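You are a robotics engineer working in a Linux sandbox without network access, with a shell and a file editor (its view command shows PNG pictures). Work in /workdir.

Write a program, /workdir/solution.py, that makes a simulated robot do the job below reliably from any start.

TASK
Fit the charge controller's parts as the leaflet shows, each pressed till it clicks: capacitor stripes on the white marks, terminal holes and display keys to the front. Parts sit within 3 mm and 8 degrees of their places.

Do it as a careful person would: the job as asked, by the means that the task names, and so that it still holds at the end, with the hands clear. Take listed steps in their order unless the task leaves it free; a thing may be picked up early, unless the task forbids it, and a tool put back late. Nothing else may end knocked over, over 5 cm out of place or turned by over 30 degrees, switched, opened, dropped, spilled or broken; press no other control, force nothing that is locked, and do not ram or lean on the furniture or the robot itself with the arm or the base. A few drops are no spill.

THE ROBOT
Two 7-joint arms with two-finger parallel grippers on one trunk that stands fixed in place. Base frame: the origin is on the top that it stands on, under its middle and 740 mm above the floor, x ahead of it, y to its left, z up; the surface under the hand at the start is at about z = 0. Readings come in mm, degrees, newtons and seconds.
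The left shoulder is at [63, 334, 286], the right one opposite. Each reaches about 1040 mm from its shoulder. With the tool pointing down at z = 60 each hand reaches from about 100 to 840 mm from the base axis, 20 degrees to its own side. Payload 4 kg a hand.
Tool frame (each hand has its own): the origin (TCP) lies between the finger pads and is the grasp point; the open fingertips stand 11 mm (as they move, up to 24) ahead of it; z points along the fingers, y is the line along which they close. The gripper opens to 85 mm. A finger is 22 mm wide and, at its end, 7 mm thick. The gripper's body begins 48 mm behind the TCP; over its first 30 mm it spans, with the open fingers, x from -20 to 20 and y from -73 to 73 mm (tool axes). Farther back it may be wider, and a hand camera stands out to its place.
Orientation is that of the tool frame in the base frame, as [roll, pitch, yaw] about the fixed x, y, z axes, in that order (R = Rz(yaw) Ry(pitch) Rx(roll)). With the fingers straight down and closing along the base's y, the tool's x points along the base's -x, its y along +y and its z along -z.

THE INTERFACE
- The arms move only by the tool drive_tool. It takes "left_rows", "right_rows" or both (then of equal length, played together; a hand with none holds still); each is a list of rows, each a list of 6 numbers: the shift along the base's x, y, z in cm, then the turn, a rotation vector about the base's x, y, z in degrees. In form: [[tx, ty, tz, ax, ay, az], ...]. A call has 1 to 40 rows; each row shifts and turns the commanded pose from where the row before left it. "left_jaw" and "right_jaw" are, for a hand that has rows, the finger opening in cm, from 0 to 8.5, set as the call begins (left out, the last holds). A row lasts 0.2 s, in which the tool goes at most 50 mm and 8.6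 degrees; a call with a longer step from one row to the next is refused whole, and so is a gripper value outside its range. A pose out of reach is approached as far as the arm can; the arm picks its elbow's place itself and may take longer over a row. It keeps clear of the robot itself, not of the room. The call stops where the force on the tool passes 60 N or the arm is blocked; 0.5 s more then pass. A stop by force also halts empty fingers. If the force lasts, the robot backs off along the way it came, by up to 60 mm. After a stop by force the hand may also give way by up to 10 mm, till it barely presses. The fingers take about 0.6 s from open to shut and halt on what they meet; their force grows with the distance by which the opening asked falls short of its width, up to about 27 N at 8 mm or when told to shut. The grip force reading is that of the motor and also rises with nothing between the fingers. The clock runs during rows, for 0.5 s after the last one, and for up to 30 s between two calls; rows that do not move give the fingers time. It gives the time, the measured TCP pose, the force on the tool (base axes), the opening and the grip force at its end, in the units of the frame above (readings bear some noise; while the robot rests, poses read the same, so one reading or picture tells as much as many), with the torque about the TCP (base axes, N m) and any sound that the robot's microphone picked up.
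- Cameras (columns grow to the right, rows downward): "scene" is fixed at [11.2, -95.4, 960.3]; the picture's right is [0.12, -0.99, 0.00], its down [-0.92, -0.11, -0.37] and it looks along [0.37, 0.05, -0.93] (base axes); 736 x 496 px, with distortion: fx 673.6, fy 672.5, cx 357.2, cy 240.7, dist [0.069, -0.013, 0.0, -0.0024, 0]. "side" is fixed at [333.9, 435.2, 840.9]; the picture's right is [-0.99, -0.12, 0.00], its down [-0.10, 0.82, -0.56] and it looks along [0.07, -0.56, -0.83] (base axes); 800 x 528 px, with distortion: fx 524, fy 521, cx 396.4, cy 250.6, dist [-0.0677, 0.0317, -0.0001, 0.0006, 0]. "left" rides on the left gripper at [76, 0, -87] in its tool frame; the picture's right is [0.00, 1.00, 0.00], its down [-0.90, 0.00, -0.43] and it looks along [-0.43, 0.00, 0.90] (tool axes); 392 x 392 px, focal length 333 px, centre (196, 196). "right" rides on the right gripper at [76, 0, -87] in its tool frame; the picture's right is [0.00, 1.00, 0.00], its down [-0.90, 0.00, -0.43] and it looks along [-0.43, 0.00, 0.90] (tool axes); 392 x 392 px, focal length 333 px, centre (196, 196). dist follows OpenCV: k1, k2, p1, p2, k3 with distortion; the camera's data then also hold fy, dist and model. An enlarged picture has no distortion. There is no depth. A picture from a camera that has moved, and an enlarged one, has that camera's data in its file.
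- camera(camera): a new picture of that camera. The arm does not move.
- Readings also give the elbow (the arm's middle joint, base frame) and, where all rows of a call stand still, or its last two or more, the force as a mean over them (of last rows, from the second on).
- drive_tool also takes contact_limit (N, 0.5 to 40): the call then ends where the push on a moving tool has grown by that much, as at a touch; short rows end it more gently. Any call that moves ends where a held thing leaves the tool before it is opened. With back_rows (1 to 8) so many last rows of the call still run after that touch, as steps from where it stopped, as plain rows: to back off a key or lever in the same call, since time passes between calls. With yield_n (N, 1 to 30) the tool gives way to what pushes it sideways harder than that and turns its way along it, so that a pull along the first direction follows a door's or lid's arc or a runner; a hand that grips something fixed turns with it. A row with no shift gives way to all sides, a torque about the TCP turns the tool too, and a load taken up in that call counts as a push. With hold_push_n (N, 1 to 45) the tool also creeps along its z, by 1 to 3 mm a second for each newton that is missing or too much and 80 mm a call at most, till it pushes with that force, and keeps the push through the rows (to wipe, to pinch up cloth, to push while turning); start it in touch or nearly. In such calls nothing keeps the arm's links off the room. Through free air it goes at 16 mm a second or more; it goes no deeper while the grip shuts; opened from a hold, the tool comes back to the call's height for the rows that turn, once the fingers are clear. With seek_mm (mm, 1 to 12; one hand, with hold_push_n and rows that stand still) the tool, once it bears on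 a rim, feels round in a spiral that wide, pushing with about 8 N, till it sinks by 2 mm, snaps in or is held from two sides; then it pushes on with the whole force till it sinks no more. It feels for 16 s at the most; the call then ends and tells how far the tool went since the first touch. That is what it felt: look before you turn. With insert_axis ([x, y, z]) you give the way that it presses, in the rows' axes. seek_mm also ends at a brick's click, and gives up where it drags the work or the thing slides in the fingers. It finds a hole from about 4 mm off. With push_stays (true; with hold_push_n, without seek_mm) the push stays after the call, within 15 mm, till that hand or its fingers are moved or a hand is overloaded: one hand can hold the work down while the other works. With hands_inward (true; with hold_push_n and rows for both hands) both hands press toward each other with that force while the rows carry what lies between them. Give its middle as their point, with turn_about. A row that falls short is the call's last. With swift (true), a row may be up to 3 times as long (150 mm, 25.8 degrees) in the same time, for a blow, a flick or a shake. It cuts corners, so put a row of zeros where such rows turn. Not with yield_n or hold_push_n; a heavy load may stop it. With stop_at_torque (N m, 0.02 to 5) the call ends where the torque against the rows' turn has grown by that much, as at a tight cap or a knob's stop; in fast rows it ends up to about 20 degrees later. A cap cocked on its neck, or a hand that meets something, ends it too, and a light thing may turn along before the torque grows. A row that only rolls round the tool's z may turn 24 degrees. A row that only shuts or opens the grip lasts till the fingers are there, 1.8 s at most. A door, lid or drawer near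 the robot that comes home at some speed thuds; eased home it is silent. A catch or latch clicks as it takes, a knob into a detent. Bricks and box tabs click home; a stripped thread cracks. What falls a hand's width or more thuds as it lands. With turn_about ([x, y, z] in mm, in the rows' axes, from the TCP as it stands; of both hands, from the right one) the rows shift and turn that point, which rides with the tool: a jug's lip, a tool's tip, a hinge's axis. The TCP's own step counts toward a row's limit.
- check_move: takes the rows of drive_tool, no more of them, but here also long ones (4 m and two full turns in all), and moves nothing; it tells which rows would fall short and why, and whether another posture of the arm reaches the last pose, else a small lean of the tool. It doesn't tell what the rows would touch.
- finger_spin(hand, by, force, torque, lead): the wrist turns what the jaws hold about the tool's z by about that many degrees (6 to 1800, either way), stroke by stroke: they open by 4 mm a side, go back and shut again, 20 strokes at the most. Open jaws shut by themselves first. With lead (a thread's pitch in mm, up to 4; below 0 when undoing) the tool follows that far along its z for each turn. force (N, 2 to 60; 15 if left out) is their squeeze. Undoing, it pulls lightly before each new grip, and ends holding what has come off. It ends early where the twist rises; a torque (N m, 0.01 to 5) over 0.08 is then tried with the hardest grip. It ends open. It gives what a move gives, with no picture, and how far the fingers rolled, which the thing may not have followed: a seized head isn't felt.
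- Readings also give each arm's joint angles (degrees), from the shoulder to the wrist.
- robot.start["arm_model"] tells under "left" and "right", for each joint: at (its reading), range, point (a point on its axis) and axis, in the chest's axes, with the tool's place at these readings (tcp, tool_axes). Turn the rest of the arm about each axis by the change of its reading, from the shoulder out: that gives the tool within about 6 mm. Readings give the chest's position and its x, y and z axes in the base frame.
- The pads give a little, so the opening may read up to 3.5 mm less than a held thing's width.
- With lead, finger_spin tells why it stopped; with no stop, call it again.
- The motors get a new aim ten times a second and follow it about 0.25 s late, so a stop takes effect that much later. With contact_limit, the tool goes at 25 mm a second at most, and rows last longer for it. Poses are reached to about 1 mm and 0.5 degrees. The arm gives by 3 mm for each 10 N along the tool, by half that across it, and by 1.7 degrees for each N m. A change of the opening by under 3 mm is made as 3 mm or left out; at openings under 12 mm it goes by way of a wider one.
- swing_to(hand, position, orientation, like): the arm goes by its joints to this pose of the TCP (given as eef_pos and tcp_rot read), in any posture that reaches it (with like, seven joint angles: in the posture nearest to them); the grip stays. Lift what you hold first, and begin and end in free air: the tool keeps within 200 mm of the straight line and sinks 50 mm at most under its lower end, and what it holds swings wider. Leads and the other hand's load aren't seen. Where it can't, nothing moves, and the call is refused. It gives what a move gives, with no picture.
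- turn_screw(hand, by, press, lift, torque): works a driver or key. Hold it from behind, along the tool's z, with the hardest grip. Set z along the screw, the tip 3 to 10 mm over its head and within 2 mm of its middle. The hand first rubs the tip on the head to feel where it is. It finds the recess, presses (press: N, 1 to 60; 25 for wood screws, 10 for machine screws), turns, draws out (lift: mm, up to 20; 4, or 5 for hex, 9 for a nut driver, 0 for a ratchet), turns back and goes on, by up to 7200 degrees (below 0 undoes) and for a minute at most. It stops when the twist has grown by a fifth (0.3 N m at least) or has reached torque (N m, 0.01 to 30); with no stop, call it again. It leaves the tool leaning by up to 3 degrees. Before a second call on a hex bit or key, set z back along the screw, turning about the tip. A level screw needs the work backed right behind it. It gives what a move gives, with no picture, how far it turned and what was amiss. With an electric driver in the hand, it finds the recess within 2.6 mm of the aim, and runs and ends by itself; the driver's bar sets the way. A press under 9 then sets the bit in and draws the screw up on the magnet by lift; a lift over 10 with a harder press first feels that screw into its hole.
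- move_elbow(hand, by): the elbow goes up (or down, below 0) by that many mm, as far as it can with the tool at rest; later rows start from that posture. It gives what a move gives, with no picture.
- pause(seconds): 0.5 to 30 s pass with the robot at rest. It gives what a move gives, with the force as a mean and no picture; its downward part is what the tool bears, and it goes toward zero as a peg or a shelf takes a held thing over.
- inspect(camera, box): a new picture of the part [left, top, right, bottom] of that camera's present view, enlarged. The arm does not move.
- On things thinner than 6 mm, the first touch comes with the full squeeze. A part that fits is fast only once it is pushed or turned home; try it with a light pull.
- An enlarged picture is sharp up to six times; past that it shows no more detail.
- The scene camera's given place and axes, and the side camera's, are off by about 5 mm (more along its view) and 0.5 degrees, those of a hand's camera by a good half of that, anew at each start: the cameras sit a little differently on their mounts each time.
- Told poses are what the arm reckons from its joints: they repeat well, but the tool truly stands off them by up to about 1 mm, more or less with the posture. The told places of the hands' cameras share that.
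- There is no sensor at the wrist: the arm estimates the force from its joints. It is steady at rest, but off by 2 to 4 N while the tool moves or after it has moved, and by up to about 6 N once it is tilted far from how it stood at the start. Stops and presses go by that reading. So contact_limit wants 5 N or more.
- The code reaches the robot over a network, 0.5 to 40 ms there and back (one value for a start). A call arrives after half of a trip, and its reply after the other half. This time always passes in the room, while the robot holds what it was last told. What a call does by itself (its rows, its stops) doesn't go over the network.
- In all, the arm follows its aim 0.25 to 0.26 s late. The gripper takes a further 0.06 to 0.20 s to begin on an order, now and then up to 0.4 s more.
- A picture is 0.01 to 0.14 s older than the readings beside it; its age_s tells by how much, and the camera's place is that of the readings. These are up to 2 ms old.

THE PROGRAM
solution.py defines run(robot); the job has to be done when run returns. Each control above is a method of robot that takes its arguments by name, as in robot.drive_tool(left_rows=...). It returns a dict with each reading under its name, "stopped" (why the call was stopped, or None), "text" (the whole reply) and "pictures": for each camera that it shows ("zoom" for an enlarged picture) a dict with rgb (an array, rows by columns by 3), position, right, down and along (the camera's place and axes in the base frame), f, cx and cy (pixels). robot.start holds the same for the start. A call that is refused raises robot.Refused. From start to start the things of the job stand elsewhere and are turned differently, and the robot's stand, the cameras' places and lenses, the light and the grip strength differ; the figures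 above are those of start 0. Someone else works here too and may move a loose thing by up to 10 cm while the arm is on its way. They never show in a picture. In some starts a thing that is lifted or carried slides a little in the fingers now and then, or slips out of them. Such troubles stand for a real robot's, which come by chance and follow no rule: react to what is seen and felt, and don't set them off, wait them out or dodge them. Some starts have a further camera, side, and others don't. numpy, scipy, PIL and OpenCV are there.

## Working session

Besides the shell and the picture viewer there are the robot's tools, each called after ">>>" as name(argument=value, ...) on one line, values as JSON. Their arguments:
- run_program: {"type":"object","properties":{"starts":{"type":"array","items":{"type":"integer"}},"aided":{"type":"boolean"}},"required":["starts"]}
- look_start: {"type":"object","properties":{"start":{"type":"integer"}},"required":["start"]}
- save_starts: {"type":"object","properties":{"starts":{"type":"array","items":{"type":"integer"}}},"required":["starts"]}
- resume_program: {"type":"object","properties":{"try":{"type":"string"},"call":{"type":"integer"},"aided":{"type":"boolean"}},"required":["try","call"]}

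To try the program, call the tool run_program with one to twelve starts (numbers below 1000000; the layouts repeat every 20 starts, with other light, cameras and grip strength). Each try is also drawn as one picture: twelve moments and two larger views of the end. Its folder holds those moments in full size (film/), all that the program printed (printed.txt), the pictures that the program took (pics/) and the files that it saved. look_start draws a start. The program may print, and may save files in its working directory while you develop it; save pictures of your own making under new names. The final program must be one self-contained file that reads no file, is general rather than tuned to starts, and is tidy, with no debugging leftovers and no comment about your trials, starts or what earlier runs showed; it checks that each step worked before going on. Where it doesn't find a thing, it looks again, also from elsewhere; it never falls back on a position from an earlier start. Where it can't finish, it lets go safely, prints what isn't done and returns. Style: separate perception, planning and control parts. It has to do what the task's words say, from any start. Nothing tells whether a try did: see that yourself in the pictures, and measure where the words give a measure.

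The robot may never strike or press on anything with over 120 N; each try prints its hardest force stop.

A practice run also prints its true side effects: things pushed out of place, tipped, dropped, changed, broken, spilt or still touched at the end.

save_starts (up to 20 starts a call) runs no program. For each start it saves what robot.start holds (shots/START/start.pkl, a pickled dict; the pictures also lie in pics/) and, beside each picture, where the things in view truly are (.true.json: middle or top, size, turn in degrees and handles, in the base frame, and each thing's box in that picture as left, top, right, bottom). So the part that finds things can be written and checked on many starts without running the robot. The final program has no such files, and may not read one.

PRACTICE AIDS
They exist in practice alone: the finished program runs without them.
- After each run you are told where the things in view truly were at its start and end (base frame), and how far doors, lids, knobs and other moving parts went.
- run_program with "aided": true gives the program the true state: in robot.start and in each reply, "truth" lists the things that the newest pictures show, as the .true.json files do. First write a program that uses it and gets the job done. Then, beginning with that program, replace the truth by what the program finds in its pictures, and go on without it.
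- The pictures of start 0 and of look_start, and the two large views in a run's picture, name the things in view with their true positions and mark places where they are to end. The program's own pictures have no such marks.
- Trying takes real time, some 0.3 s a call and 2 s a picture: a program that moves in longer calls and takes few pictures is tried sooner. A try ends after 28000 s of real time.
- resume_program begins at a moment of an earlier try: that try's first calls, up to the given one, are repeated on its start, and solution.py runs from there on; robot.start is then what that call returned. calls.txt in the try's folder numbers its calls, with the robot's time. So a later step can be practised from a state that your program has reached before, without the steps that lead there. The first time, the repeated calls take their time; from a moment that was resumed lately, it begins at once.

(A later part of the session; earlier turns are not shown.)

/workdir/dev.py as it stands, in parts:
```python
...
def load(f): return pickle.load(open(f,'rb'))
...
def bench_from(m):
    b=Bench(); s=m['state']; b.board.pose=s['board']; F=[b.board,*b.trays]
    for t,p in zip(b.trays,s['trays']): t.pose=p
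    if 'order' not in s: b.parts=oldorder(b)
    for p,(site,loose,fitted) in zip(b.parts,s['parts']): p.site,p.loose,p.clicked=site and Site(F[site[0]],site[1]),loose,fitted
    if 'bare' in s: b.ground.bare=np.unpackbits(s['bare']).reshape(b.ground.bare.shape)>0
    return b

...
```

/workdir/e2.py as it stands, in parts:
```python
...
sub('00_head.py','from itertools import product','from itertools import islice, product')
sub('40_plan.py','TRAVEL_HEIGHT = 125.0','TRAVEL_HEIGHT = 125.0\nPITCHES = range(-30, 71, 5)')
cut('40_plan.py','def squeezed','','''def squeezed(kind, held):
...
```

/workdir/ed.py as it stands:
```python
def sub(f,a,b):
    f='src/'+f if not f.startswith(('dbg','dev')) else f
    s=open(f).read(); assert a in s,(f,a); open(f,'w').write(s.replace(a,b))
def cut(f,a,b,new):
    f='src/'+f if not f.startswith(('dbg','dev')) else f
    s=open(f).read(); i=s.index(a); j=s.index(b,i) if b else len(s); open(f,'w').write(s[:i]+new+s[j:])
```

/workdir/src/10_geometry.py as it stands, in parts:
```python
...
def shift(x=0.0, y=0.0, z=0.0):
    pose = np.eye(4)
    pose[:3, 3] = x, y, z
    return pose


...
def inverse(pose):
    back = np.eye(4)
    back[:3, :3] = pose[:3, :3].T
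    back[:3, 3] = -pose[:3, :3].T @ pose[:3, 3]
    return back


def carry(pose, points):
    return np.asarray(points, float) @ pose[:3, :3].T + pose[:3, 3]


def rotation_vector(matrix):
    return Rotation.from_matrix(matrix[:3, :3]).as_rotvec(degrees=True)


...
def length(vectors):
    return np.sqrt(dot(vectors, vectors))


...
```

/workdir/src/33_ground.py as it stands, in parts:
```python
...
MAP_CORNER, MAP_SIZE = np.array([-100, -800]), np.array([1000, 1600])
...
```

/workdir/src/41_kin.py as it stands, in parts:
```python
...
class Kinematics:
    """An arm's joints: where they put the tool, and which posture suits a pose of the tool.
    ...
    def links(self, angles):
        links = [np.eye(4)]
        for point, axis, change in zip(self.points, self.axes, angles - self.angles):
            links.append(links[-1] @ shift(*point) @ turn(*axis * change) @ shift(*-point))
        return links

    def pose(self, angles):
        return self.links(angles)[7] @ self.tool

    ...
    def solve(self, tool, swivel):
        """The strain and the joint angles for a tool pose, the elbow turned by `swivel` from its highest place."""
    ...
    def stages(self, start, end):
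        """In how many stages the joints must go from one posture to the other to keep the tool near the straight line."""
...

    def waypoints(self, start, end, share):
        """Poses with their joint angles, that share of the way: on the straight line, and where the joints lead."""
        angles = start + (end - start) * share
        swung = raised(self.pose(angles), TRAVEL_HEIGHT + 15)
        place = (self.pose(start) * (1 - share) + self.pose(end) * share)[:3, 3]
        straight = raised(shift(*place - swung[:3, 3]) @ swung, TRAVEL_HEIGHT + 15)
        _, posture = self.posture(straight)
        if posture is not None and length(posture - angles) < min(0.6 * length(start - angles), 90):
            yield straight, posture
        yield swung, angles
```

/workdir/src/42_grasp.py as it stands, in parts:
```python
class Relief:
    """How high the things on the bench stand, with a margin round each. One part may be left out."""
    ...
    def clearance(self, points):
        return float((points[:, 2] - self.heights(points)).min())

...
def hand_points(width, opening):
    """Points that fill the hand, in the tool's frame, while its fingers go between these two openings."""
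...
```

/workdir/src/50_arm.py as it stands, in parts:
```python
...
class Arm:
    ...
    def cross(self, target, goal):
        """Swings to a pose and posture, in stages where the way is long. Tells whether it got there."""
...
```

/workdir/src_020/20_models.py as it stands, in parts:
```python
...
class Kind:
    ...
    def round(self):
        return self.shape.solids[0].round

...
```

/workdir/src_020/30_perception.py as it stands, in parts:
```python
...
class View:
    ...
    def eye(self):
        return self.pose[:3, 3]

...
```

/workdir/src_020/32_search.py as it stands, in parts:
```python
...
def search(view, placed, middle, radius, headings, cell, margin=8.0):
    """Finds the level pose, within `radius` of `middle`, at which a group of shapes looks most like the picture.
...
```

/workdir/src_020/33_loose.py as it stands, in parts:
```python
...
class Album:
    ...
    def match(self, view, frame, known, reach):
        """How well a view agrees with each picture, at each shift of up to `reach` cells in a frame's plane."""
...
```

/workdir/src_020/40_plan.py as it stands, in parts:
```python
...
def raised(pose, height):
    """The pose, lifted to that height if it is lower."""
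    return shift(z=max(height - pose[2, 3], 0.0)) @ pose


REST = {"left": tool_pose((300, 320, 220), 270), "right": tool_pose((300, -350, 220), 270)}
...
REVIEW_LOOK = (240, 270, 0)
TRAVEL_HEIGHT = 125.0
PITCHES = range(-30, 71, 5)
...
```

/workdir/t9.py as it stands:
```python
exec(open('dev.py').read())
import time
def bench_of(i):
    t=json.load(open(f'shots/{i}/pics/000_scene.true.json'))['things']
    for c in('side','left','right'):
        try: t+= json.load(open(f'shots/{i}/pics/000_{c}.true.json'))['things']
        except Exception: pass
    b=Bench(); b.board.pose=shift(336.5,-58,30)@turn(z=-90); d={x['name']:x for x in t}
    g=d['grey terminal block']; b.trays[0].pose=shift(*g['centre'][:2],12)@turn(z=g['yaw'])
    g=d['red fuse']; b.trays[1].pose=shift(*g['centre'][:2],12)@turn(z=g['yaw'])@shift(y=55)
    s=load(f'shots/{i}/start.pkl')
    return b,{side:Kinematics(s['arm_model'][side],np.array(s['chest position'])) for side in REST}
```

```bash
cd /workdir; sed -n 625,675p runs/020_start72/log.txt | cut -c1-250; grep -v "^ *$" runs/020_start72/calls.txt | head -3; cat runs/020_start72/printed.txt | wc
```

```text
   #427 831.0 l [454.3, -31.8, 125.7] [179.8, -55.4, -95.4] F[-1.5, -0.1, -2.6] op 17.8/32.2 E140.0 SWING to [454.3 -31.8 125.6] like [ 41.  52.  39. 109.  86. -82. -31.] got [ 38.  49.  35. 110.  88. -79. -30.] E[318.0, 140.0, 559.0]  
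   #428 835.4 l [454.2, -31.9, 39.2] [179.8, -55.4, -95.4] F[-0.1, -0.9, -0.8] op 17.8/31.8 E121.0 {'contact_limit': 15}  
   #429 838.0 l [454.2, -31.8, 24.1] [179.9, -55.4, -95.4] F[-1.3, -0.4, 0.4] op 17.8/31.7 E117.0 {'contact_limit': 5} stopped in row 10 (left hand): the force on the tool changed by as much as was asked; the commanded pose now l 
laid -0.08
   #430 839.6 l [454.2, -31.8, 24.1] [179.9, -55.4, -95.4] F[-1.2, -0.3, -0.3] op 22.8/0.0 E117.0 {'left_jaw': 2.2800000000000002}  
   #431 840.7 l [454.4, -31.8, 49.5] [179.9, -55.4, -95.5] F[-0.2, -3.7, -2.6] op 22.8/0.1 E122.8   
   #432 842.6 l [454.5, -31.8, 125.5] [179.9, -55.4, -95.5] F[-0.9, -2.3, -1.4] op 22.8/0.1 E136.9   
   #433 845.6 l [649.2, 129.8, 199.6] [-132.8, -26.4, -100.9] F[-2.4, -1.5, -1.4] op 22.8/0.0 E233.2 SWING to [649.4 129.5 198.8] like [ 27.  32.  24. 116.  59. -34.   9.] got [ 27.  32.  24. 116.  59. -35.   8.] E[262.1, 233.2, 642.0]  
   #434 849.3 l [473.2, 222.3, 210.1] [-144.3, -0.6, -79.5] F[-1.1, 0.1, -1.7] op 22.8/0.1 E296.9 SWING to [473.2 222.2 210.1] like [ 32.  10.  -0. 130.  64.  25.  -8.] got [ 33.   9.   4. 130.  63.  24.  -6.] E[120.2, 296.9, 700.9]  
   #435 851.7 l [385.5, 268.6, 216.3] [-159.7, 11.9, -77.7] F[-0.2, 0.1, -0.4] op 22.8/0.1 E317.0 SWING to [385.2 268.3 215.7] like [ 32.   6.   0. 125.  31.  47.  26.] got [ 30.   5.  -2. 126.  32.  47.  27.] E[93.0, 317.0, 704.7]  
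   #436 855.5 l [298.8, 320.5, 220.8] [179.9, -0.1, -89.8] F[1.0, 0.3, -1.6] op 22.8/0.1 E337.1 SWING to [298.6 320.5 220.6] like [  4.  -3.   0. 127.  -0.  56.  86.] got [  4.  -3.   2. 127.   0.  56.  88.] E[39.1, 337.1, 706.0]  
   #437 857.9 r [396.1, -319.9, 453.6] [-179.7, -30.3, -0.3] F[-1.2, -0.5, 3.5] op 85.0/0.1 E-341.8 SWING to [ 396.6 -320.   454.1] like [  5. -18.  -0. 102.   2.  66.  -5.] got [  3. -18.   0. 102.   1.  66.  -3.] E[-70.9, -341.8, 685.0]  
   #438 860.1 r [382.1, -319.7, 244.3] [180.0, -20.3, -0.2] F[0.0, -0.6, 4.5] op 85.0/0.1 E-337.1 SWING to [ 382.2 -319.6  244.4] like [  4.  -6.  -0. 129.   2.  37.  -6.] got [  2.  -7.  -0. 129.   2.  37.  -4.] E[10.0, -337.1, 704.0]  
   #439 camera right aim-cam [-0.35 -0.14  0.01 -0.    0.01  0.  ] bias [ 0.26 -0.82 -1.69]
fixture right tray [-0.35 -0.19 -0.01  0.   -0.    0.03] 0.93
   #440 865.1 r [299.6, -349.1, 221.8] [179.9, -0.1, -89.7] F[-1.2, -1.3, 1.4] op 85.0/0.0 E-332.8 SWING to [ 299.7 -349.1  221.7] like [ -3.  -3.  -0. 127.   0.  56. -87.] got [ -8.  -3.  -3. 126.  -0.  56. -85.] E[38.9, -332.8, 705.9]  
   #441 869.1 l [313.3, 131.5, 241.5] [-172.1, -6.2, -68.0] F[2.4, 0.2, -1.7] op 22.8/0.0 E333.8 SWING to [313.1 131.6 241.4] like [ 43.   1.   0. 120.   6.  51.  21.] got [ 23.   1. -20. 120.   6.  50.  22.] E[66.0, 333.8, 707.0]  
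   #442 871.7 l [329.9, -52.2, 261.1] [-179.7, -19.8, -45.2] F[0.0, -1.1, -0.5] op 22.8/0.1 E261.8 SWING to [329.7 -51.7 261.3] like [ 58.  12.  -0. 105.   6.  43. -17.] got [ 55.  12.  -3. 106.   8.  44. -17.] E[113.9, 261.8, 697.9]  
   #443 873.4 l [329.6, -51.7, 260.7] [179.9, -19.9, -45.1] F[-0.9, -1.1, 0.7] op 85.0/0.0 E263.1 {'left_jaw': 8.5}  
   #444 camera left aim-cam [-0.5   0.03  0.24 -0.03  0.    0.02] bias [ 1.36 -0.49 -0.57]
fixture board [ 0.38 -0.18 -0.    0.   -0.    0.01] 0.77
   #445 876.5 l [390.6, 204.8, 242.8] [-179.9, -20.1, -0.1] F[-0.2, -1.0, -3.0] op 85.0/0.0 E337.8 SWING to [390.6 204.1 243.2] like [ 30.  -0.   0. 124.  15.  40. -41.] got [ 40.  -1.  11. 124.  16.  40. -40.] E[58.9, 337.8, 707.0]  
   #446 camera left aim-cam [-0.22 -0.05  0.09 -0.06  0.01  0.01] bias [ 1.44 -0.55 -0.47]
fixture left tray [-0.1   0.07  0.01 -0.    0.   -0.03] 0.95
   #447 879.6 l [446.8, -36.9, 245.5] [179.7, -19.8, -44.9] F[1.0, 0.1, 0.2] op 85.0/0.0 E233.0 SWING to [446.4 -36.7 246.2] like [44. 21. -0. 96. -1. 43.  2.] got [43. 21.  0. 96. -2. 43.  3.] E[172.0, 233.0, 679.9]  
   #448 camera left aim-cam [-0.2   0.19 -0.12 -0.08  0.03 -0.02] bias [ 1.48 -0.57 -0.43]
sighting [453.66 -40.16  10.35]
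   #449 883.1 l [430.7, -17.6, 124.8] [-179.9, -24.9, -45.2] F[0.1, -1.6, 0.1] op 85.0/0.1 E207.1 SWING to [430.7 -18.1 125.4] like [ 43.  28.   0. 116.  -4.  12.   6.] got [ 41.  27.  -1. 117.  -2.  11.   5.] E[209.1, 207.1, 659.9]  
   #450 inspect left aim-cam [-0.1  -0.24  0.33  0.    0.02 -0.04] bias [ 1.55 -0.58 -0.44]
   #451 887.0 l [452.3, -82.5, 125.8] [-180.0, 10.0, -90.1] F[0.6, 1.2, 1.5] op 85.0/0.0 E92.1 SWING to [452.2 -82.8 125.4] like [50. 51.  0. 62.  7. 75. 38.] got [49. 50. -2. 64.  9. 74. 37.] E[276.0, 92.1, 556.9]  
   #452 inspect left aim-cam [-0.28 -0.16 -0.17 -0.04  0.07 -0.02] bias [ 1.5  -0.61 -0.36]
   #453 891.8 l [408.5, -39.5, 125.0] [-179.9, 10.0, -179.9] F[0.3, 0.0, -1.2] op 85.0/0.0 E155.8 SWING to [408.9 -39.5 125.4] like [ 52.  34.  -0.  96.  11.  44. 121.] got [ 49.  34.  -4.  97.  14.  44. 118.] E[218.0, 155.8, 634.8]  
   #454 inspect left aim-cam [-0.69 -0.19  0.1   0.03  0.09 -0.02] bias [ 1.46 -0.67 -0.41]
   #455 904.3 l [452.2, 3.6, 125.5] [-180.0, 9.9, 89.9] F[0.7, -0.4, 0.5] op 85.0/0.2 E194.0 SWING to [452.4   3.7 125.4] like [  35.   35.   -0.   95.  -12.   45. -117.] got [  36.   34.    2.   96.  -14.   45. -115.] E[255.0, 194.0, 632.9]  
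   #456 inspect left aim-cam [-0.47 -0.14 -0.16  0.04  0.05  0.03] bias [ 1.29 -0.62 -0.42]
loose [454.24 -40.46  11.74] 90.13 8.86 0.81 1.02 0.43 0.73 0.09
   #457 914.4 l [374.7, 159.2, 173.7] [174.6, -0.8, -0.2] F[-1.1, 0.0, -1.3] op 85.0/0.0 E293.1 SWING to [374.8 159.1 173.3] like [ 25.  15.  -0. 117.  -6.  45. -21.] got [ 23.  15.  -2. 117.  -6.  45. -20.] E[162.1, 293.1, 691.9]  
   #458 920.5 l [298.9, 320.7, 220.3] [179.8, 0.1, -89.8] F[0.5, -0.3, 0.0] op 85.0/0.0 E337.0 SWING to [298.7 320.5 220.5] like [  4.  -3.   0. 127.  -0.  56.  86.] got [  4.  -3.   2. 127.   0.  56.  88.] E[40.0, 337.0, 705.9]  
plan board right 60.00 30.13 18.00 23.21 [ 377.58 -128.21   30.05]
   #459 923.9 r [543.3, -444.0, 184.3] [-166.3, -33.0, -45.4] F[-1.0, -1.4, 2.3] op 85.0/0.1 E-326.2 SWING to [ 543.1 -443.7  184.6] like [  4.  18.  16. 125.  30.   3. -60.] got [  4.  18.  16. 125.  29.   3. -60.] E[191.0, -326.2, 686.1]  
   #460 927.1 r [630.0, -292.7, 141.6] [174.3, -49.9, 31.2] F[-4.4, -0.2, 2.7] op 85.0/0.0 E-276.1 SWING to [ 630.3 -292.9  141.7] like [ 16.  39.  36. 124.  59. -51. -35.] got [ 13.  38.  32. 124.  59. -49. -34.] E[313.7, -276.1, 617.0]  
   #461 930.4 r [445.0, -125.2, 126.4] [179.5, -60.0, 84.8] F[-1.8, -1.2, 4.1] op 85.0/0.2 E-192.1 SWING to [ 445.1 -125.1  126.7] like [  27.   60.   55.  123.   89. -105.  -11.] got [  25.   55.   51.  124.   92. -100.  -10.] E[381.0, -192.1, 520.9
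   #462 932.1 r [445.1, -125.5, 126.4] [179.5, -60.0, 84.8] F[-0.1, -2.0, 3.0] op 23.4/0.0 E-192.1 {'right_jaw': 2.320959871136754}  
   #463 inspect right aim-cam [-0.38 -0.06  0.07  0.02 -0.03  0.03] bias [ 0.35 -0.85 -1.66]
above [ 0.    0.39  0.17 -0.38  0.   -0.  ] 0.02
TROUBLE it is not in its place
   #464 936.4 r [615.2, -234.5, 176.6] [146.5, -45.6, 75.6] F[-2.0, -0.2, 2.9] op 23.4/0.1 E-274.0 SWING to [ 614.9 -234.7  176.4] like [ 18.  35.  34. 126.  62. -54.  -9.] got [ 15.  34.  30. 126.  62. -52.  -8.] E[290.1, -274.0, 634.0]  
   #465 939.4 r [579.4, -354.7, 236.3] [155.7, -40.1, 32.3] F[-0.9, -0.9, 1.8] op 23.4/0.1 E-315.0 SWING to [ 579.3 -354.7  236.5] like [ 10.  14.  15. 127.  32.  -8.  -7.] got [ 12.  14.  18. 128.  37.  -8. -12.] E[159.1, -315.0, 694.9]  
   #466 942.3 r [381.9, -319.4, 244.1] [-179.8, -20.0, 0.1] F[0.9, -2.1, 4.0] op 23.4/0.0 E-338.0 SWING to [ 382.1 -319.2  244.3] like [  4.  -6.  -0. 129.   2.  37.  -6.] got [  4.  -7.   1. 129.   1.  38.  -3.] E[10.9, -338.0, 703.9]  
   #467 944.0 r [382.0, -319.5, 244.0] [-179.8, -20.0, 0.1] F[1.0, -2.1, 4.1] op 85.0/0.1 E-338.1 {'right_jaw': 8.5}  
   #468 camera right aim-cam [-0.39 -0.25  0.24 -0.01  0.05  0.01] bias [ 0.36 -0.82 -1.57]
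1 5.8 s swing_to
2 14.2 s swing_to
3 14.2 s camera
     14      88     493
```

View /workdir/runs/020_start72/film.png

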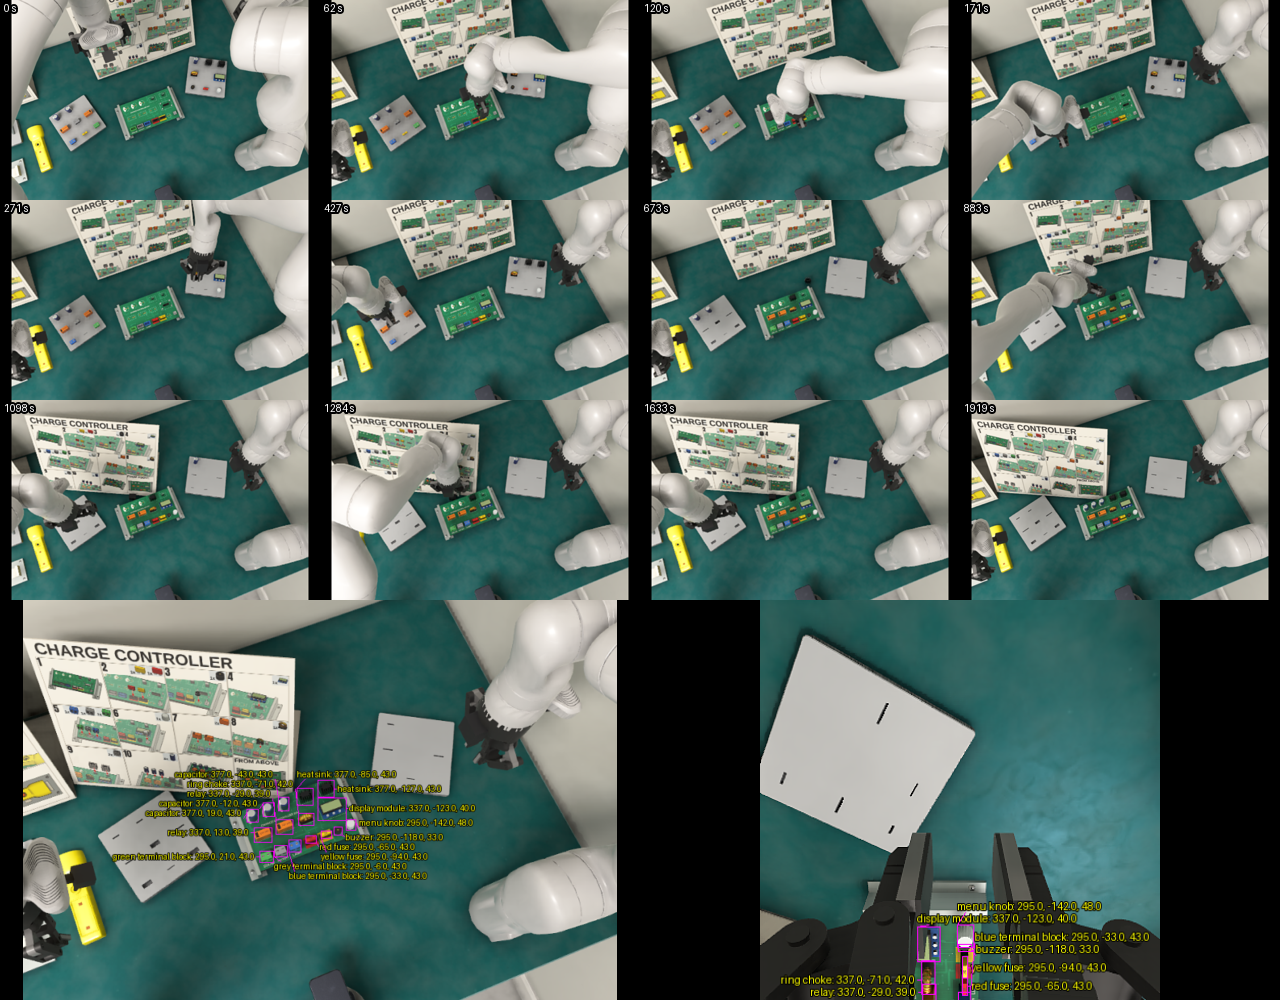

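```bash
cd /workdir; grep -ln "stages\|waypoints" *.py; cat z1.py | head -50; cat dev.py | head -60; cat mock.py | head -90
```

```text
solution.py
t_ref.py
from x4 import *
def case(run,n,name,pose=None):
    v=rv(f'runs/{run}',n); b=bench_from(v.meta); s=load(f"shots/{int(run.split('start')[1])%20}/start.pkl")
    K={k:Kinematics(s['arm_model'][k],np.array(s['chest position'])) for k in REST}
    part=next(p for p in b.parts if p.kind.name.startswith(name) and p.pose is None)
    return v,b,K,part
def refit(run,ns,name,point):
    v,b,K,part=case(run,ns[-1],name); vs=[rv(f'runs/{run}',n) for n in ns]
    f=find_loose(vs,Album(part.kind),np.array(point,float),b.things(),b.sites_for(part)); return b,K,part,f
import glob,pickle,sys,json
exec(''.join(open(f).read() for f in sorted(glob.glob('/workdir/src/*.py'))))
np.set_printoptions(precision=2,suppress=True,linewidth=170)
def load(f): return pickle.load(open(f,'rb'))
def save(f,im): cv2.imwrite(f,np.clip(im,0,255).astype(np.uint8)[...,::-1])
HE0={'left':nudge([-0.87,-2.83,1.94,-0.07,-0.05,-0.23]),'right':nudge([1.17,0.69,-5.08,-0.13,-0.16,0])}
def ortho(views,pose,xr,yr,z=0,s=8):
    X,Y=np.meshgrid(np.arange(xr[0]*s,xr[1]*s)/s,np.arange(yr[1]*s,yr[0]*s,-1)/s)
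    P=carry(pose,np.stack([X,Y,0*X+z],-1)); out=np.zeros(X.shape+(3,),np.float32)
    for v in views:
        uv=v.project(P); m=v.inside(uv,-.5); out[m]=v.sample(uv)[m]
    return out
def overlay(e,pose,k=3,crop=None,img=None):
    v=e.view; im=cv2.resize(np.clip(v.rgb*1.25,0,255).astype(np.uint8),None,fx=k,fy=k,interpolation=cv2.INTER_CUBIC) if img is None else img
    if len(e.points):
      uv=(v.project(carry(pose,e.points))+.5)*k-.5; m=e.misses(pose); sc=v.focal[0]/np.linalg.norm(pose[:3,3]-v.eye)
      for p,w,x,d in zip(uv,e.weights,e.expected,m):
        if x<.03: continue
        c=(0,255,0) if w>.3*x and abs(d)<max(.35*sc,.8) else (255,0,255)
        cv2.circle(im,tuple(np.round(p*16).astype(int)),14,c,-1,cv2.LINE_AA,4)
    return im
def crop(im,v,P,r,k,out=300):
    c=(v.project(P)+.5)*k; rr=int(r*k*v.focal[0]/np.linalg.norm(P-v.eye))
    return cv2.resize(cv2.getRectSubPix(im,(2*rr,2*rr),tuple(c)),(out,out),interpolation=cv2.INTER_AREA)
def mosaic(fs,he):
    ps=[load(f) for f in sorted(fs)]; n=max(int(f[-5]) for f in fs)+1
    p=dict(ps[0]); p['rgb']=np.vstack([np.hstack([q['rgb'] for q in ps[i:i+n]]) for i in range(0,len(ps),n)]); return View(p,he)
def grid(ims,n):
    ims=list(ims)
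    while len(ims)%n: ims.append(ims[0]*0)
    return np.vstack([np.hstack(ims[i:i+n]) for i in range(0,len(ims),n)])
def rv(run,n):
    m=load(f'{run}/v{n:03d}.pkl'); f=[q for q in sorted(glob.glob(f'{run}/pics/*.json'),key=lambda q:int(q.split('/')[-1].split('_')[0])) if '/000_' not in q][sorted(int(q.split('/v')[-1][:-4]) for q in glob.glob(f'{run}/v*.pkl')).index(n)]
    p=json.load(open(f)); p['rgb']=cv2.imread(f[:-4]+'png')[...,::-1].copy()
    v=View(p,m['correction']); v.meta=m; return v
KINDS={k.name:k for k,_ in LEAFLET}
def wrist_angle(pose):
    x, y, _, _ = Rotation.from_matrix(pose[:3, :3]).as_quat()
    return 315 + wrapped(2 * np.degrees(np.arctan2(y, x)) - 315)

def rv(run,n):
    m=load(f'{run}/v{n:03d}.pkl'); p=dict(m['picture']); p['rgb']=cv2.imdecode(np.frombuffer(p['rgb'],np.uint8),1)
    v=View(p,m['correction']); v.meta=m; return v
def bench_from(m):
    b=Bench(); s=m['state']; b.board.pose=s['board']; F=[b.board,*b.trays]
    for t,p in zip(b.trays,s['trays']): t.pose=p
    if 'order' not in s: b.parts=oldorder(b)
    for p,(site,loose,fitted) in zip(b.parts,s['parts']): p.site,p.loose,p.clicked=site and Site(F[site[0]],site[1]),loose,fitted
    if 'bare' in s: b.ground.bare=np.unpackbits(s['bare']).reshape(b.ground.bare.shape)>0
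    return b

def oldorder(b): return sorted(b.parts,key=lambda p:(b.trays.index(p.slot.fixture),-p.slot.place[1,3],p.slot.place[0,3]))
def note(*a): pass
import os,sys
exec(open('/workdir/t9.py').read())
def painted_board():
    out=[]
    for s in BOARD.solids:
        if not s.stroke: out.append(s); continue
        x,y,z=s.pose[:3,3]; a,b=s.half[:2]
        if s.round and a>3: out+=[spot(x,y,.0,2*a+.7,WHITE),spot(x,y,.03,2*a-.7,LACQUER)]
        elif not s.round: out+=[patch(x+i*a,y,0,.7,2*b,WHITE) for i in(1,-1)]+[patch(x,y+i*b,0,2*a,.7,WHITE) for i in(1,-1)]
    return Shape(out)
PB=painted_board()
def _put(s,pose): s.site,s.loose=None,pose
Part.put=_put
class Mock:
    class Refused(Exception): pass
    def __init__(s,i,drop=None,done=0):
        s.start=load(f'/workdir/shots/{i}/start.pkl'); s.b,s.K=bench_of(i) if os.chdir('/workdir') is None else 0
        s.T={k:View(s.start['pictures'][k]).tool for k in REST}; s.bias={k:s.T[k][:3,3]-s.start[k+'_eef_pos'] for k in REST}
        s.q={k:np.array(s.start[k+'_joint angles']) for k in REST}; s.op={k:85. for k in REST}; s.hold={}; s.t=0; s.drop=drop or {}; s.heard=None
    def reply(s,stopped=None):
        for k,(p,h) in s.hold.items(): p.put(s.T[k]@h)
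        r=dict(stopped=stopped,clock=s.t,text='',pictures={},heard=s.heard); s.heard=None; s.t+=1
        for k in REST: r.update({k+'_eef_pos':np.round(s.T[k][:3,3]-s.bias[k],1).tolist(),k+'_tcp_rot':np.round(Rotation.from_matrix(s.T[k][:3,:3]).as_euler('xyz',degrees=True),2).tolist(),k+'_opening':s.op[k],k+'_joint angles':s.q[k].tolist(),k+'_force':[0,0,0],k+'_gripper_force':0,k+'_elbow':[0,0,0]})
        return r
    def swing_to(s,hand,position,orientation,like):
        s.T[hand]=shift(*position+s.bias[hand]); s.T[hand][:3,:3]=Rotation.from_euler('xyz',orientation,degrees=True).as_matrix(); s.q[hand]=np.array(like)
        if hand in s.hold and s.hold[hand][0].kind.name in s.drop:
            p,_=s.hold.pop(hand); p.put(s.drop.pop(p.kind.name)); s.op[hand]=0.; return s.reply('left')
        return s.reply()
    def site(s,p,P):
        for st in [Site(s.b.board,shift(*pl)) for k,pl in LEAFLET if k is p.kind]+[p.slot]:
            o=min((offset(t,P) for t in [x.pose for x in st.turns(180)]),key=lambda o:length(o[3:])); t=P@inverse(nudge(o))
            if length(o[:2])<1.2 and length(o[3:5])<5 and (abs(o[5])<10 or p.kind is KNOB) and o[2]<p.kind.lead: return Site(st.fixture,inverse(st.fixture.pose)@t),o[2]
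        return None,0
    def drive_tool(s,**o):
        k='left' if 'left_rows' in o else 'right'; jaw=o.get(k+'_jaw')
        if jaw is not None:
            jaw*=10
            if k in s.hold and jaw>s.op[k]:
                p,h=s.hold.pop(k); P=s.T[k]@h; st,_=s.site(p,P)
                if st: p.site=st
                else:
                    Q=attitudes(p.kind,P)[0]; Q[:3,3]=P[:3,3]; Q[2,3]-=carry(Q,p.kind.shape.corners)[:,2].min(); p.put(Q); print('  mock: laid at',Q[:3,3],lean(Q),'from z',carry(P,p.kind.shape.corners)[:,2].min())
            if k not in s.hold:
                for p in s.b.parts:
                    c=carry(inverse(s.T[k])@p.pose,np.concatenate(p.kind.shape.hulls[:1] if p.kind is not DISPLAY else p.kind.shape.hulls[1:2]) if p.kind not in(CHOKE,HEAT_SINK) else p.kind.shape.corners[(18 if p.kind is CHOKE else 0):])
                    if c[:,0].min()<11 and c[:,0].max()>-11 and c[:,2].min()<24 and np.abs(c[:,1]).max()<s.op[k]/2+1 and jaw<np.ptp(c[:,1]) and not p.clicked:
                        s.hold[k]=p,squeezed(p.kind,inverse(s.T[k])@p.pose); jaw=min(p.kind.size,key=lambda w:abs(w-np.ptp(c[:,1]))); break
                s.op[k]=float(jaw)
        for r in o[k+'_rows']:
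            T=turn(*r[3:])@s.T[k]; T[:3,3]=s.T[k][:3,3]+np.array(r[:3])*10; s.T[k]=T
            if k in s.hold and o.get('contact_limit') and r[2]<0:
                p,h=s.hold[k]; st,z=s.site(p,T@h)
                if st and z<1: s.T[k]=shift(z=1-z)@T; return s.reply('touch')
                c=carry(T@h,p.kind.shape.corners); gap=Relief(s.b,p).clearance(c)
                if not st and gap<0 and (gap<-3 or c[:,2].min()<5): return s.reply('touch')
        if k in s.hold and o.get('hold_push_n',0)>17:
            p,h=s.hold[k]; st,z=s.site(p,s.T[k]@h)
            if st and st.fixture is s.b.board and z>.5: s.T[k]=shift(z=-z)@s.T[k]; s.heard='snap'; p.clicked=True
        elif o.get('hold_push_n',0)>17:
            for p in s.b.parts:
                if p.site and not p.fitted and p.site.fixture is s.b.board and length((p.pose[:3,3]-s.T[k][:3,3])[:2])<6: s.heard='snap'; p.clicked=True
        return s.reply()
    def camera(s,camera): return s.inspect(camera,None)
    def inspect(s,camera,box):
        p=dict(s.start['pictures'][camera]); h,w=p['rgb'].shape[:2]
        if camera in REST:
            C=s.T[camera]@CAMERA_MOUNT; p.update(position=C[:3,3],right=C[:3,0],down=C[:3,1],along=C[:3,2])
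        if box: z=w/(box[2]-box[0]); p.update(f=p['f']*z,cx=(p['cx']-box[0])*z,cy=(p['cy']-box[1])*z)
        v=View(p); th=[(PB if a is BOARD else a,b) for a,b in s.b.things()]+([(gripper_shape(s.op[camera]),s.T[camera])] if camera in REST else [])
        px=np.stack(np.meshgrid(np.arange(w),np.arange(h)),-1).astype(float); im=np.zeros((h,w,3)); ends=[v.project(carry(b,a.corners)) for a,b in th]
        for y in range(0,h,98):
            for x in range(0,w,98):
                near=[t for t,e in zip(th,ends) if (e.max(0)>(x-9,y-9)).all() and (e.min(0)<(x+107,y+107)).all()] or th[1:2]; q=px[y:y+98,x:x+98]
                im[y:y+98,x:x+98]=Scene(near).paint(v.eye,v.rays(q).reshape(-1,3))[0].reshape(q.shape[:2]+(3,))
        p['rgb']=np.clip(cv2.GaussianBlur(im,(0,0),.7)+np.random.randn(h,w,3)*1.5,0,255).astype(np.uint8)
        r=s.reply(); r['pictures']={camera:p}; return r
exec(open('/workdir/dbg.py').read())
if __name__=='__main__':
    D={}
    for a in sys.argv[2:]:
        import pickle; j,name=a.split(':'); D[next(k.name for k,_ in LEAFLET if k.name.startswith(name))]=pickle.load(open('poses016.pkl','rb'))[int(j)]
    m=Mock(int(sys.argv[1]),D); os.makedirs('/workdir/runs/mock',exist_ok=True); os.chdir('/workdir/runs/mock'); LOG=open('log.txt','w'); run(m)
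    print([p.kind.name for p in m.b.parts if not p.fitted])
```

```bash
cd /workdir; cat > a1.py <<'EOF'
# emulate travels from the logs; clearance of the swept hand over the relief
exec(open('/workdir/dev.py').read())
import re
def ik(K,T,q):
    q=np.array(q,float)
    for _ in range(25):
        L=K.links(q); P=L[7]@K.tool; e=np.r_[T[:3,3]-P[:3,3],rotation_vector(T@inverse(P))*3]
        if length(e)<.3: break
        J=[]
        for i in range(7):
            a=L[i][:3,:3]@K.axes[i]; p=carry(L[i],K.points[i]); J.append(np.r_[np.cross(a,P[:3,3]-p)*np.pi/180,a*3])
        J=np.array(J).T; d=J.T@np.linalg.solve(J@J.T+.05*np.eye(6),e); q+=d*min(1,15/np.abs(d).max())
    return q
def pose_of(p,r):
    T=shift(*p); T[:3,:3]=Rotation.from_euler('xyz',r,degrees=True).as_matrix(); return T
def travels(run):
    s=load(f"shots/{int(run.split('start')[1])%20}/start.pkl"); K={k:Kinematics(s['arm_model'][k],np.array(s['chest position'])) for k in REST}
    q={k[0]:np.array(s[k+'_joint angles']) for k in REST}; T={k[0]:K[k].pose(q[k[0]]) for k in REST}; cur=None; out=[]
    for l in open(run+'/log.txt'):
        m=re.match(r'\s+#(\d+) \S+ ([lr]) (\[.*?\]) (\[.*?\])',l)
        if not m: cur=None; continue
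        n,h=int(m[1]),m[2]; P=pose_of(eval(m[3]),eval(m[4])); k=K['left' if h=='l' else 'right']
        if 'SWING' in l:
            like,got=(np.array(x.split(),float) for x in re.search(r'like \[(.*?)\] got \[(.*?)\]',l).groups())
            if cur is None or cur['h']!=h: cur=dict(h=h,K=k,n=n,qs=[ik(k,T[h],q[h])]); out.append(cur)
            cur['qs'].append(got); cur['T']=P; cur['like']=like; q[h]=got
        else: cur=None
        T[h]=P
    return out
def relief_of(run):
    fs=sorted(glob.glob(run+'/v*.pkl')); b=bench_from(load(fs[20])); R=Relief(b); R.cells=np.minimum(R.cells,250)
    X,Y=np.meshgrid(np.arange(MAP_SIZE[0])+MAP_CORNER[0],np.arange(MAP_SIZE[1])+MAP_CORNER[1])
    R.cells[(X<430)|(X>760)|(np.abs(Y+50)>330)]=np.minimum(R.cells,55)[(X<430)|(X>760)|(np.abs(Y+50)>330)]
    return R
HP=hand_points(85,85)[::3]
def clear(R,K,qs): return min(R.clearance(carry(K.pose(a+(b-a)*t),HP)) for a,b in zip(qs,qs[1:]) for t in np.linspace(0,1,9))
def emulate(t):
    K=t['K']; qs=[t['qs'][0]]; goal=t['like']
    for _ in range(8):
        st=K.stages(qs[-1],goal)
        if st==1: qs.append(ik(K,t['T'],goal)); return qs,True
        P,a=next(K.waypoints(qs[-1],goal,1/max(st,2))); qs.append(ik(K,P,a))
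    return qs,False
if __name__=='__main__':
    A=[];B=[];N=[]
    for run in sorted(glob.glob('runs/020_*')):
        R=relief_of(run)
        for t in travels(run):
            if len(t['qs'])<3 and t['K'].stages(t['qs'][0],t['like'])==1: continue
            a=clear(R,t['K'],t['qs']); qs,ok=emulate(t); b=clear(R,t['K'],qs); A.append(a);B.append(b);N.append(len(qs)-1)
            if min(a,b)<8 or not ok: print(run[-7:],t['n'],t['h'],f'old {a:.0f} new {b:.0f}',len(t['qs'])-1,len(qs)-1,ok,[tuple(np.round(t['K'].pose(q)[:3,3]).astype(int).tolist()) for q in qs])
    print(len(A),np.percentile(A,[0,1,5,50]),np.percentile(B,[0,1,5,50]),np.bincount(N))
EOF
python - <<'EOF'
from ed import *
cut('41_kin.py','    def waypoints',None,'''    def waypoints(self, start, end, share):
        """Poses with their joint angles, that share of the way: on the straight line, and where the joints lead.

        The farther a pose lies off the line, the higher it is, for tall things may stand there.
        """
        angles = start + (end - start) * share
        swung = self.pose(angles)
        place = raised(self.pose(start) * (1 - share) + self.pose(end) * share, TRAVEL_HEIGHT + 15)[:3, 3]
        straight = shift(*place - swung[:3, 3]) @ swung
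        _, posture = self.posture(straight)
        if posture is not None and length(posture - angles) < min(0.6 * length(start - angles), 90):
            yield straight, posture
        yield raised(swung, min(place[2] + length((swung[:3, 3] - place)[:2]), SAFE_HEIGHT)), angles


''')
sub('40_plan.py','TRAVEL_HEIGHT = 125.0','TRAVEL_HEIGHT, SAFE_HEIGHT = 125.0, 340.0')
EOF
export OMP_NUM_THREADS=1 OPENBLAS_NUM_THREADS=1; time python a1.py
```

```text
start70 487 r old 3 new 1 3 3 True [(202, -166, 127), (283, -66, 140), (324, -16, 140), (367, 30, 126)]
start71 329 r old -15 new -9 2 2 True [(457, -183, 127), (490, -237, 140), (529, -298, 127)]
start71 347 r old -11 new -6 2 2 True [(449, -169, 127), (485, -222, 140), (521, -283, 126)]
start71 389 r old -31 new -29 2 2 True [(467, -183, 127), (505, -237, 140), (540, -301, 127)]
start71 467 r old 3 new -9 2 2 True [(457, -183, 127), (492, -237, 140), (528, -298, 127)]
start71 485 r old -13 new -6 2 2 True [(449, -169, 127), (485, -223, 140), (520, -284, 126)]
start71 510 r old -33 new -29 2 2 True [(467, -182, 127), (505, -237, 140), (540, -301, 127)]
start71 603 r old -14 new -6 2 2 True [(450, -169, 127), (486, -223, 140), (521, -283, 126)]
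start71 638 r old -38 new -39 2 2 True [(467, -183, 127), (505, -237, 140), (540, -300, 127)]
start71 734 r old -15 new -9 2 2 True [(457, -182, 127), (492, -237, 140), (528, -297, 127)]
start71 752 r old -9 new -6 2 2 True [(450, -169, 127), (486, -223, 140), (520, -284, 126)]
start71 777 r old -34 new -29 2 2 True [(467, -182, 127), (505, -237, 140), (539, -300, 127)]
start71 865 r old -8 new -9 2 2 True [(457, -183, 127), (492, -237, 140), (528, -298, 127)]
start71 901 r old -7 new -14 2 2 True [(451, -171, 127), (486, -223, 140), (522, -284, 127)]
start71 924 r old -27 new -29 2 2 True [(466, -181, 127), (500, -236, 140), (539, -300, 126)]
start71 996 r old -11 new -9 2 2 True [(457, -183, 127), (492, -237, 140), (528, -298, 126)]
start71 1033 r old -9 new -6 2 2 True [(450, -170, 127), (486, -223, 140), (521, -283, 127)]
start71 1056 r old -27 new -29 2 2 True [(465, -181, 127), (499, -236, 140), (539, -301, 127)]
start71 1159 r old -8 new -13 2 2 True [(450, -170, 127), (486, -223, 140), (522, -283, 127)]
start71 1172 r old -8 new -9 2 2 True [(455, -184, 127), (491, -238, 140), (525, -298, 127)]
start71 1190 r old -29 new -29 2 2 True [(467, -183, 127), (505, -237, 140), (539, -301, 126)]
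start71 1307 r old -15 new -9 2 2 True [(454, -184, 126), (490, -237, 140), (526, -297, 126)]
start71 1318 r old -4 new -4 2 2 True [(447, -169, 126), (481, -223, 140), (518, -284, 127)]
start71 1334 r old -31 new -39 2 2 True [(467, -181, 126), (505, -236, 140), (540, -301, 127)]
start71 1445 r old -8 new -6 2 2 True [(449, -170, 127), (485, -223, 140), (520, -284, 127)]
start71 1460 r old -13 new 1 2 2 True [(454, -184, 127), (490, -238, 140), (525, -298, 127)]
start71 1478 r old -30 new -39 2 2 True [(469, -182, 126), (506, -237, 140), (541, -300, 126)]
start71 1571 r old -13 new -9 2 2 True [(457, -183, 127), (492, -237, 140), (528, -298, 127)]
start71 1583 r old -7 new -6 2 2 True [(449, -170, 126), (485, -223, 140), (521, -284, 127)]
start71 1615 r old -35 new -30 2 2 True [(466, -181, 127), (500, -236, 140), (539, -300, 126)]
start71 1708 r old -11 new -9 2 2 True [(457, -183, 127), (490, -237, 140), (529, -297, 126)]
start71 1720 r old -7 new -6 2 2 True [(449, -171, 126), (485, -223, 140), (520, -285, 127)]
start71 1842 r old -7 new -14 2 2 True [(450, -171, 127), (486, -224, 140), (522, -284, 127)]
start71 1865 r old -34 new -28 2 2 True [(467, -181, 127), (505, -236, 140), (539, -300, 127)]
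start71 1968 r old -15 new -9 2 2 True [(456, -183, 127), (492, -237, 140), (528, -298, 126)]
start71 1993 r old -8 new -6 2 2 True [(447, -163, 127), (484, -219, 140), (520, -281, 127)]
start71 2011 r old -37 new -36 2 2 True [(468, -182, 126), (505, -237, 140), (540, -301, 127)]
start71 2129 r old -19 new -22 2 2 True [(448, -161, 126), (485, -218, 140), (521, -278, 127)]
start71 2147 r old -35 new -29 2 2 True [(467, -182, 127), (504, -237, 140), (539, -300, 127)]
start71 2157 r old -18 new -12 2 2 True [(459, -189, 127), (496, -244, 140), (530, -303, 127)]
start71 2245 r old -8 new -6 2 2 True [(450, -170, 127), (486, -223, 140), (521, -284, 127)]
start71 2277 r old -13 new 0 2 2 True [(454, -183, 126), (490, -237, 140), (525, -298, 126)]
start71 2295 r old -32 new -37 2 2 True [(468, -183, 127), (505, -237, 140), (541, -302, 126)]
start71 2380 r old -8 new -6 2 2 True [(451, -170, 127), (486, -223, 140), (521, -284, 127)]
start71 2405 r old -13 new 1 2 2 True [(454, -183, 127), (490, -237, 140), (525, -298, 127)]
start71 2423 r old -29 new -39 2 2 True [(468, -182, 127), (505, -237, 140), (540, -300, 126)]
start71 2526 r old -7 new -6 2 2 True [(449, -169, 127), (485, -222, 140), (521, -283, 127)]
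start71 2541 r old -15 new -9 2 2 True [(454, -184, 127), (490, -238, 140), (526, -298, 127)]
start71 2559 r old -27 new -29 2 2 True [(466, -182, 127), (500, -236, 140), (539, -300, 127)]
start71 2651 r old -10 new -9 2 2 True [(457, -182, 127), (490, -237, 140), (529, -298, 127)]
start71 2688 r old 0 new -4 2 2 True [(448, -169, 127), (481, -222, 140), (518, -283, 127)]
start71 2704 r old -27 new -29 2 2 True [(466, -182, 127), (500, -236, 140), (539, -301, 126)]
start71 2808 r old -15 new -6 2 2 True [(451, -170, 126), (486, -223, 140), (521, -283, 126)]
start71 2821 r old -13 new -9 2 2 True [(454, -184, 126), (490, -238, 140), (525, -297, 127)]
start71 2839 r old -32 new -29 2 2 True [(466, -182, 126), (504, -236, 140), (540, -300, 127)]
start71 2941 r old -9 new -5 2 2 True [(451, -170, 127), (486, -223, 140), (521, -283, 127)]
start71 2968 r old -9 new -12 2 2 True [(461, -189, 126), (497, -245, 140), (531, -304, 126)]
start72 425 l old -78 new -106 3 3 True [(432, -165, 126), (685, -48, 340), (755, -53, 340), (454, -32, 126)]
start72 433 l old -70 new -17 4 4 True [(454, -32, 126), (650, 128, 340), (660, 278, 367), (479, 295, 294), (299, 320, 221)]
start72 459 r old -132 new -9 3 4 True [(300, -349, 222), (543, -445, 340), (685, -447, 340), (569, -287, 227), (445, -125, 126)]
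start72 464 r old -95 new 15 3 3 True [(445, -126, 126), (616, -236, 340), (604, -362, 357), (382, -319, 244)]
1064 [-132.37  -32.64   -6.8    95.46] [-105.88  -29.25   -5.12   95.06] [  0  75 974   8   7]
real	0m24.397s
user	0m23.393s
sys	0m0.487s
```

```bash
cd /workdir; cat > a2.py <<'EOF'
from a1 import *
def stray(K,start,end):
    places = np.array([K.pose(start + (end - start) * share)[:3, 3] for share in np.linspace(0, 1, 9)])
    gone = (places - places[0])[:, :2]
    along = np.clip(gone @ gone[-1] / max(gone[-1] @ gone[-1], 1.0), 0, 1)
    return length(gone - np.outer(along, gone[-1])).max()
import collections
rows=[]
for run in sorted(glob.glob('runs/019_*')+glob.glob('runs/020_*')):
    seen=set()
    for t in travels(run):
        K=t['K']; s=stray(K,t['qs'][0],t['like'])
        key=tuple(np.round(np.r_[t['qs'][0],t['like']]/10))
        if s<35 or key in seen: continue
        seen.add(key); qs,ok=emulate(t)
        P=np.array([K.pose(a+(b-a)*u)[:3,3] for a,b in zip(qs,qs[1:]) for u in np.linspace(0,1,7)])
        g=(P-P[0])[:,:2]; al=np.clip(g@g[-1]/max(g[-1]@g[-1],1),0,1); act=length(g-np.outer(al,g[-1])).max()
        rows.append((s,act,P[:,0].max()-max(P[0,0],P[-1,0]),len(qs)-1,np.abs(t['qs'][0]-t['like'])[4]))
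        if act>90: print(run[-7:],t['n'],t['h'],np.round(rows[-1]),[tuple(np.round(K.pose(q)[:3,3]).astype(int).tolist()) for q in qs])
R=np.array(rows)
for lo,hi in((35,60),(60,90),(90,120),(120,150),(150,200),(200,999)):
    r=R[(R[:,0]>=lo)&(R[:,0]<hi)]
    if len(r): print(lo,hi,len(r),np.percentile(r[:,1],[50,90,100]),np.percentile(r[:,2],[50,90,100]))
EOF
export OMP_NUM_THREADS=1 OPENBLAS_NUM_THREADS=1; time python a2.py | tail -40
```

```text
start69 85 l [124. 166. 164.   4. 111.] [(280, -3, 125), (404, 3, 294), (444, -32, 337), (367, -83, 280), (228, -53, 125)]
start69 92 l [109. 143. 142.   2.  71.] [(228, -52, 126), (431, -56, 340), (330, -51, 261)]
start69 265 r [194. 198.   5.   4.  94.] [(135, -127, 126), (49, -266, 340), (145, -325, 340), (210, -191, 233), (273, -65, 126)]
start69 497 r [169. 177.   5.   4.  88.] [(134, -162, 126), (63, -287, 339), (161, -337, 340), (218, -197, 233), (274, -65, 126)]
start69 760 r [190. 159.   0.   4.  93.] [(135, -126, 126), (58, -265, 340), (167, -161, 233), (221, -109, 179), (275, -65, 126)]
start72 425 l [263. 326. 326.   3. 109.] [(432, -165, 126), (685, -48, 340), (755, -53, 340), (454, -32, 126)]
start72 433 l [285. 314. 220.   4.  88.] [(454, -32, 126), (650, 128, 340), (660, 278, 367), (479, 295, 294), (299, 320, 221)]
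start72 459 r [290. 377. 241.   4.  89.] [(300, -349, 222), (543, -445, 340), (685, -447, 340), (569, -287, 227), (445, -125, 126)]
start72 464 r [231. 244. 198.   3.  90.] [(445, -126, 126), (616, -236, 340), (604, -362, 357), (382, -319, 244)]
start72 739 l [155. 146. 108.   2.  67.] [(376, -110, 125), (548, 34, 291), (440, 267, 125)]
35 60 234 [13.27 17.77 77.21] [ 2.35 12.96 68.78]
60 90 151 [19.06 22.9  79.5 ] [ 4.02 21.   79.19]
90 120 11 [ 30.26  33.37 143.11] [  8.25  25.34 142.46]
120 150 3 [ 37.62 140.47 166.19] [  7.76 132.43 163.6 ]
150 200 4 [168.14 191.91 198.2 ] [  4.59  77.31 108.43]
200 999 4 [320.05 361.94 377.16] [230.2  300.51 326.22]
real	0m15.061s
user	0m14.783s
sys	0m0.093s
```

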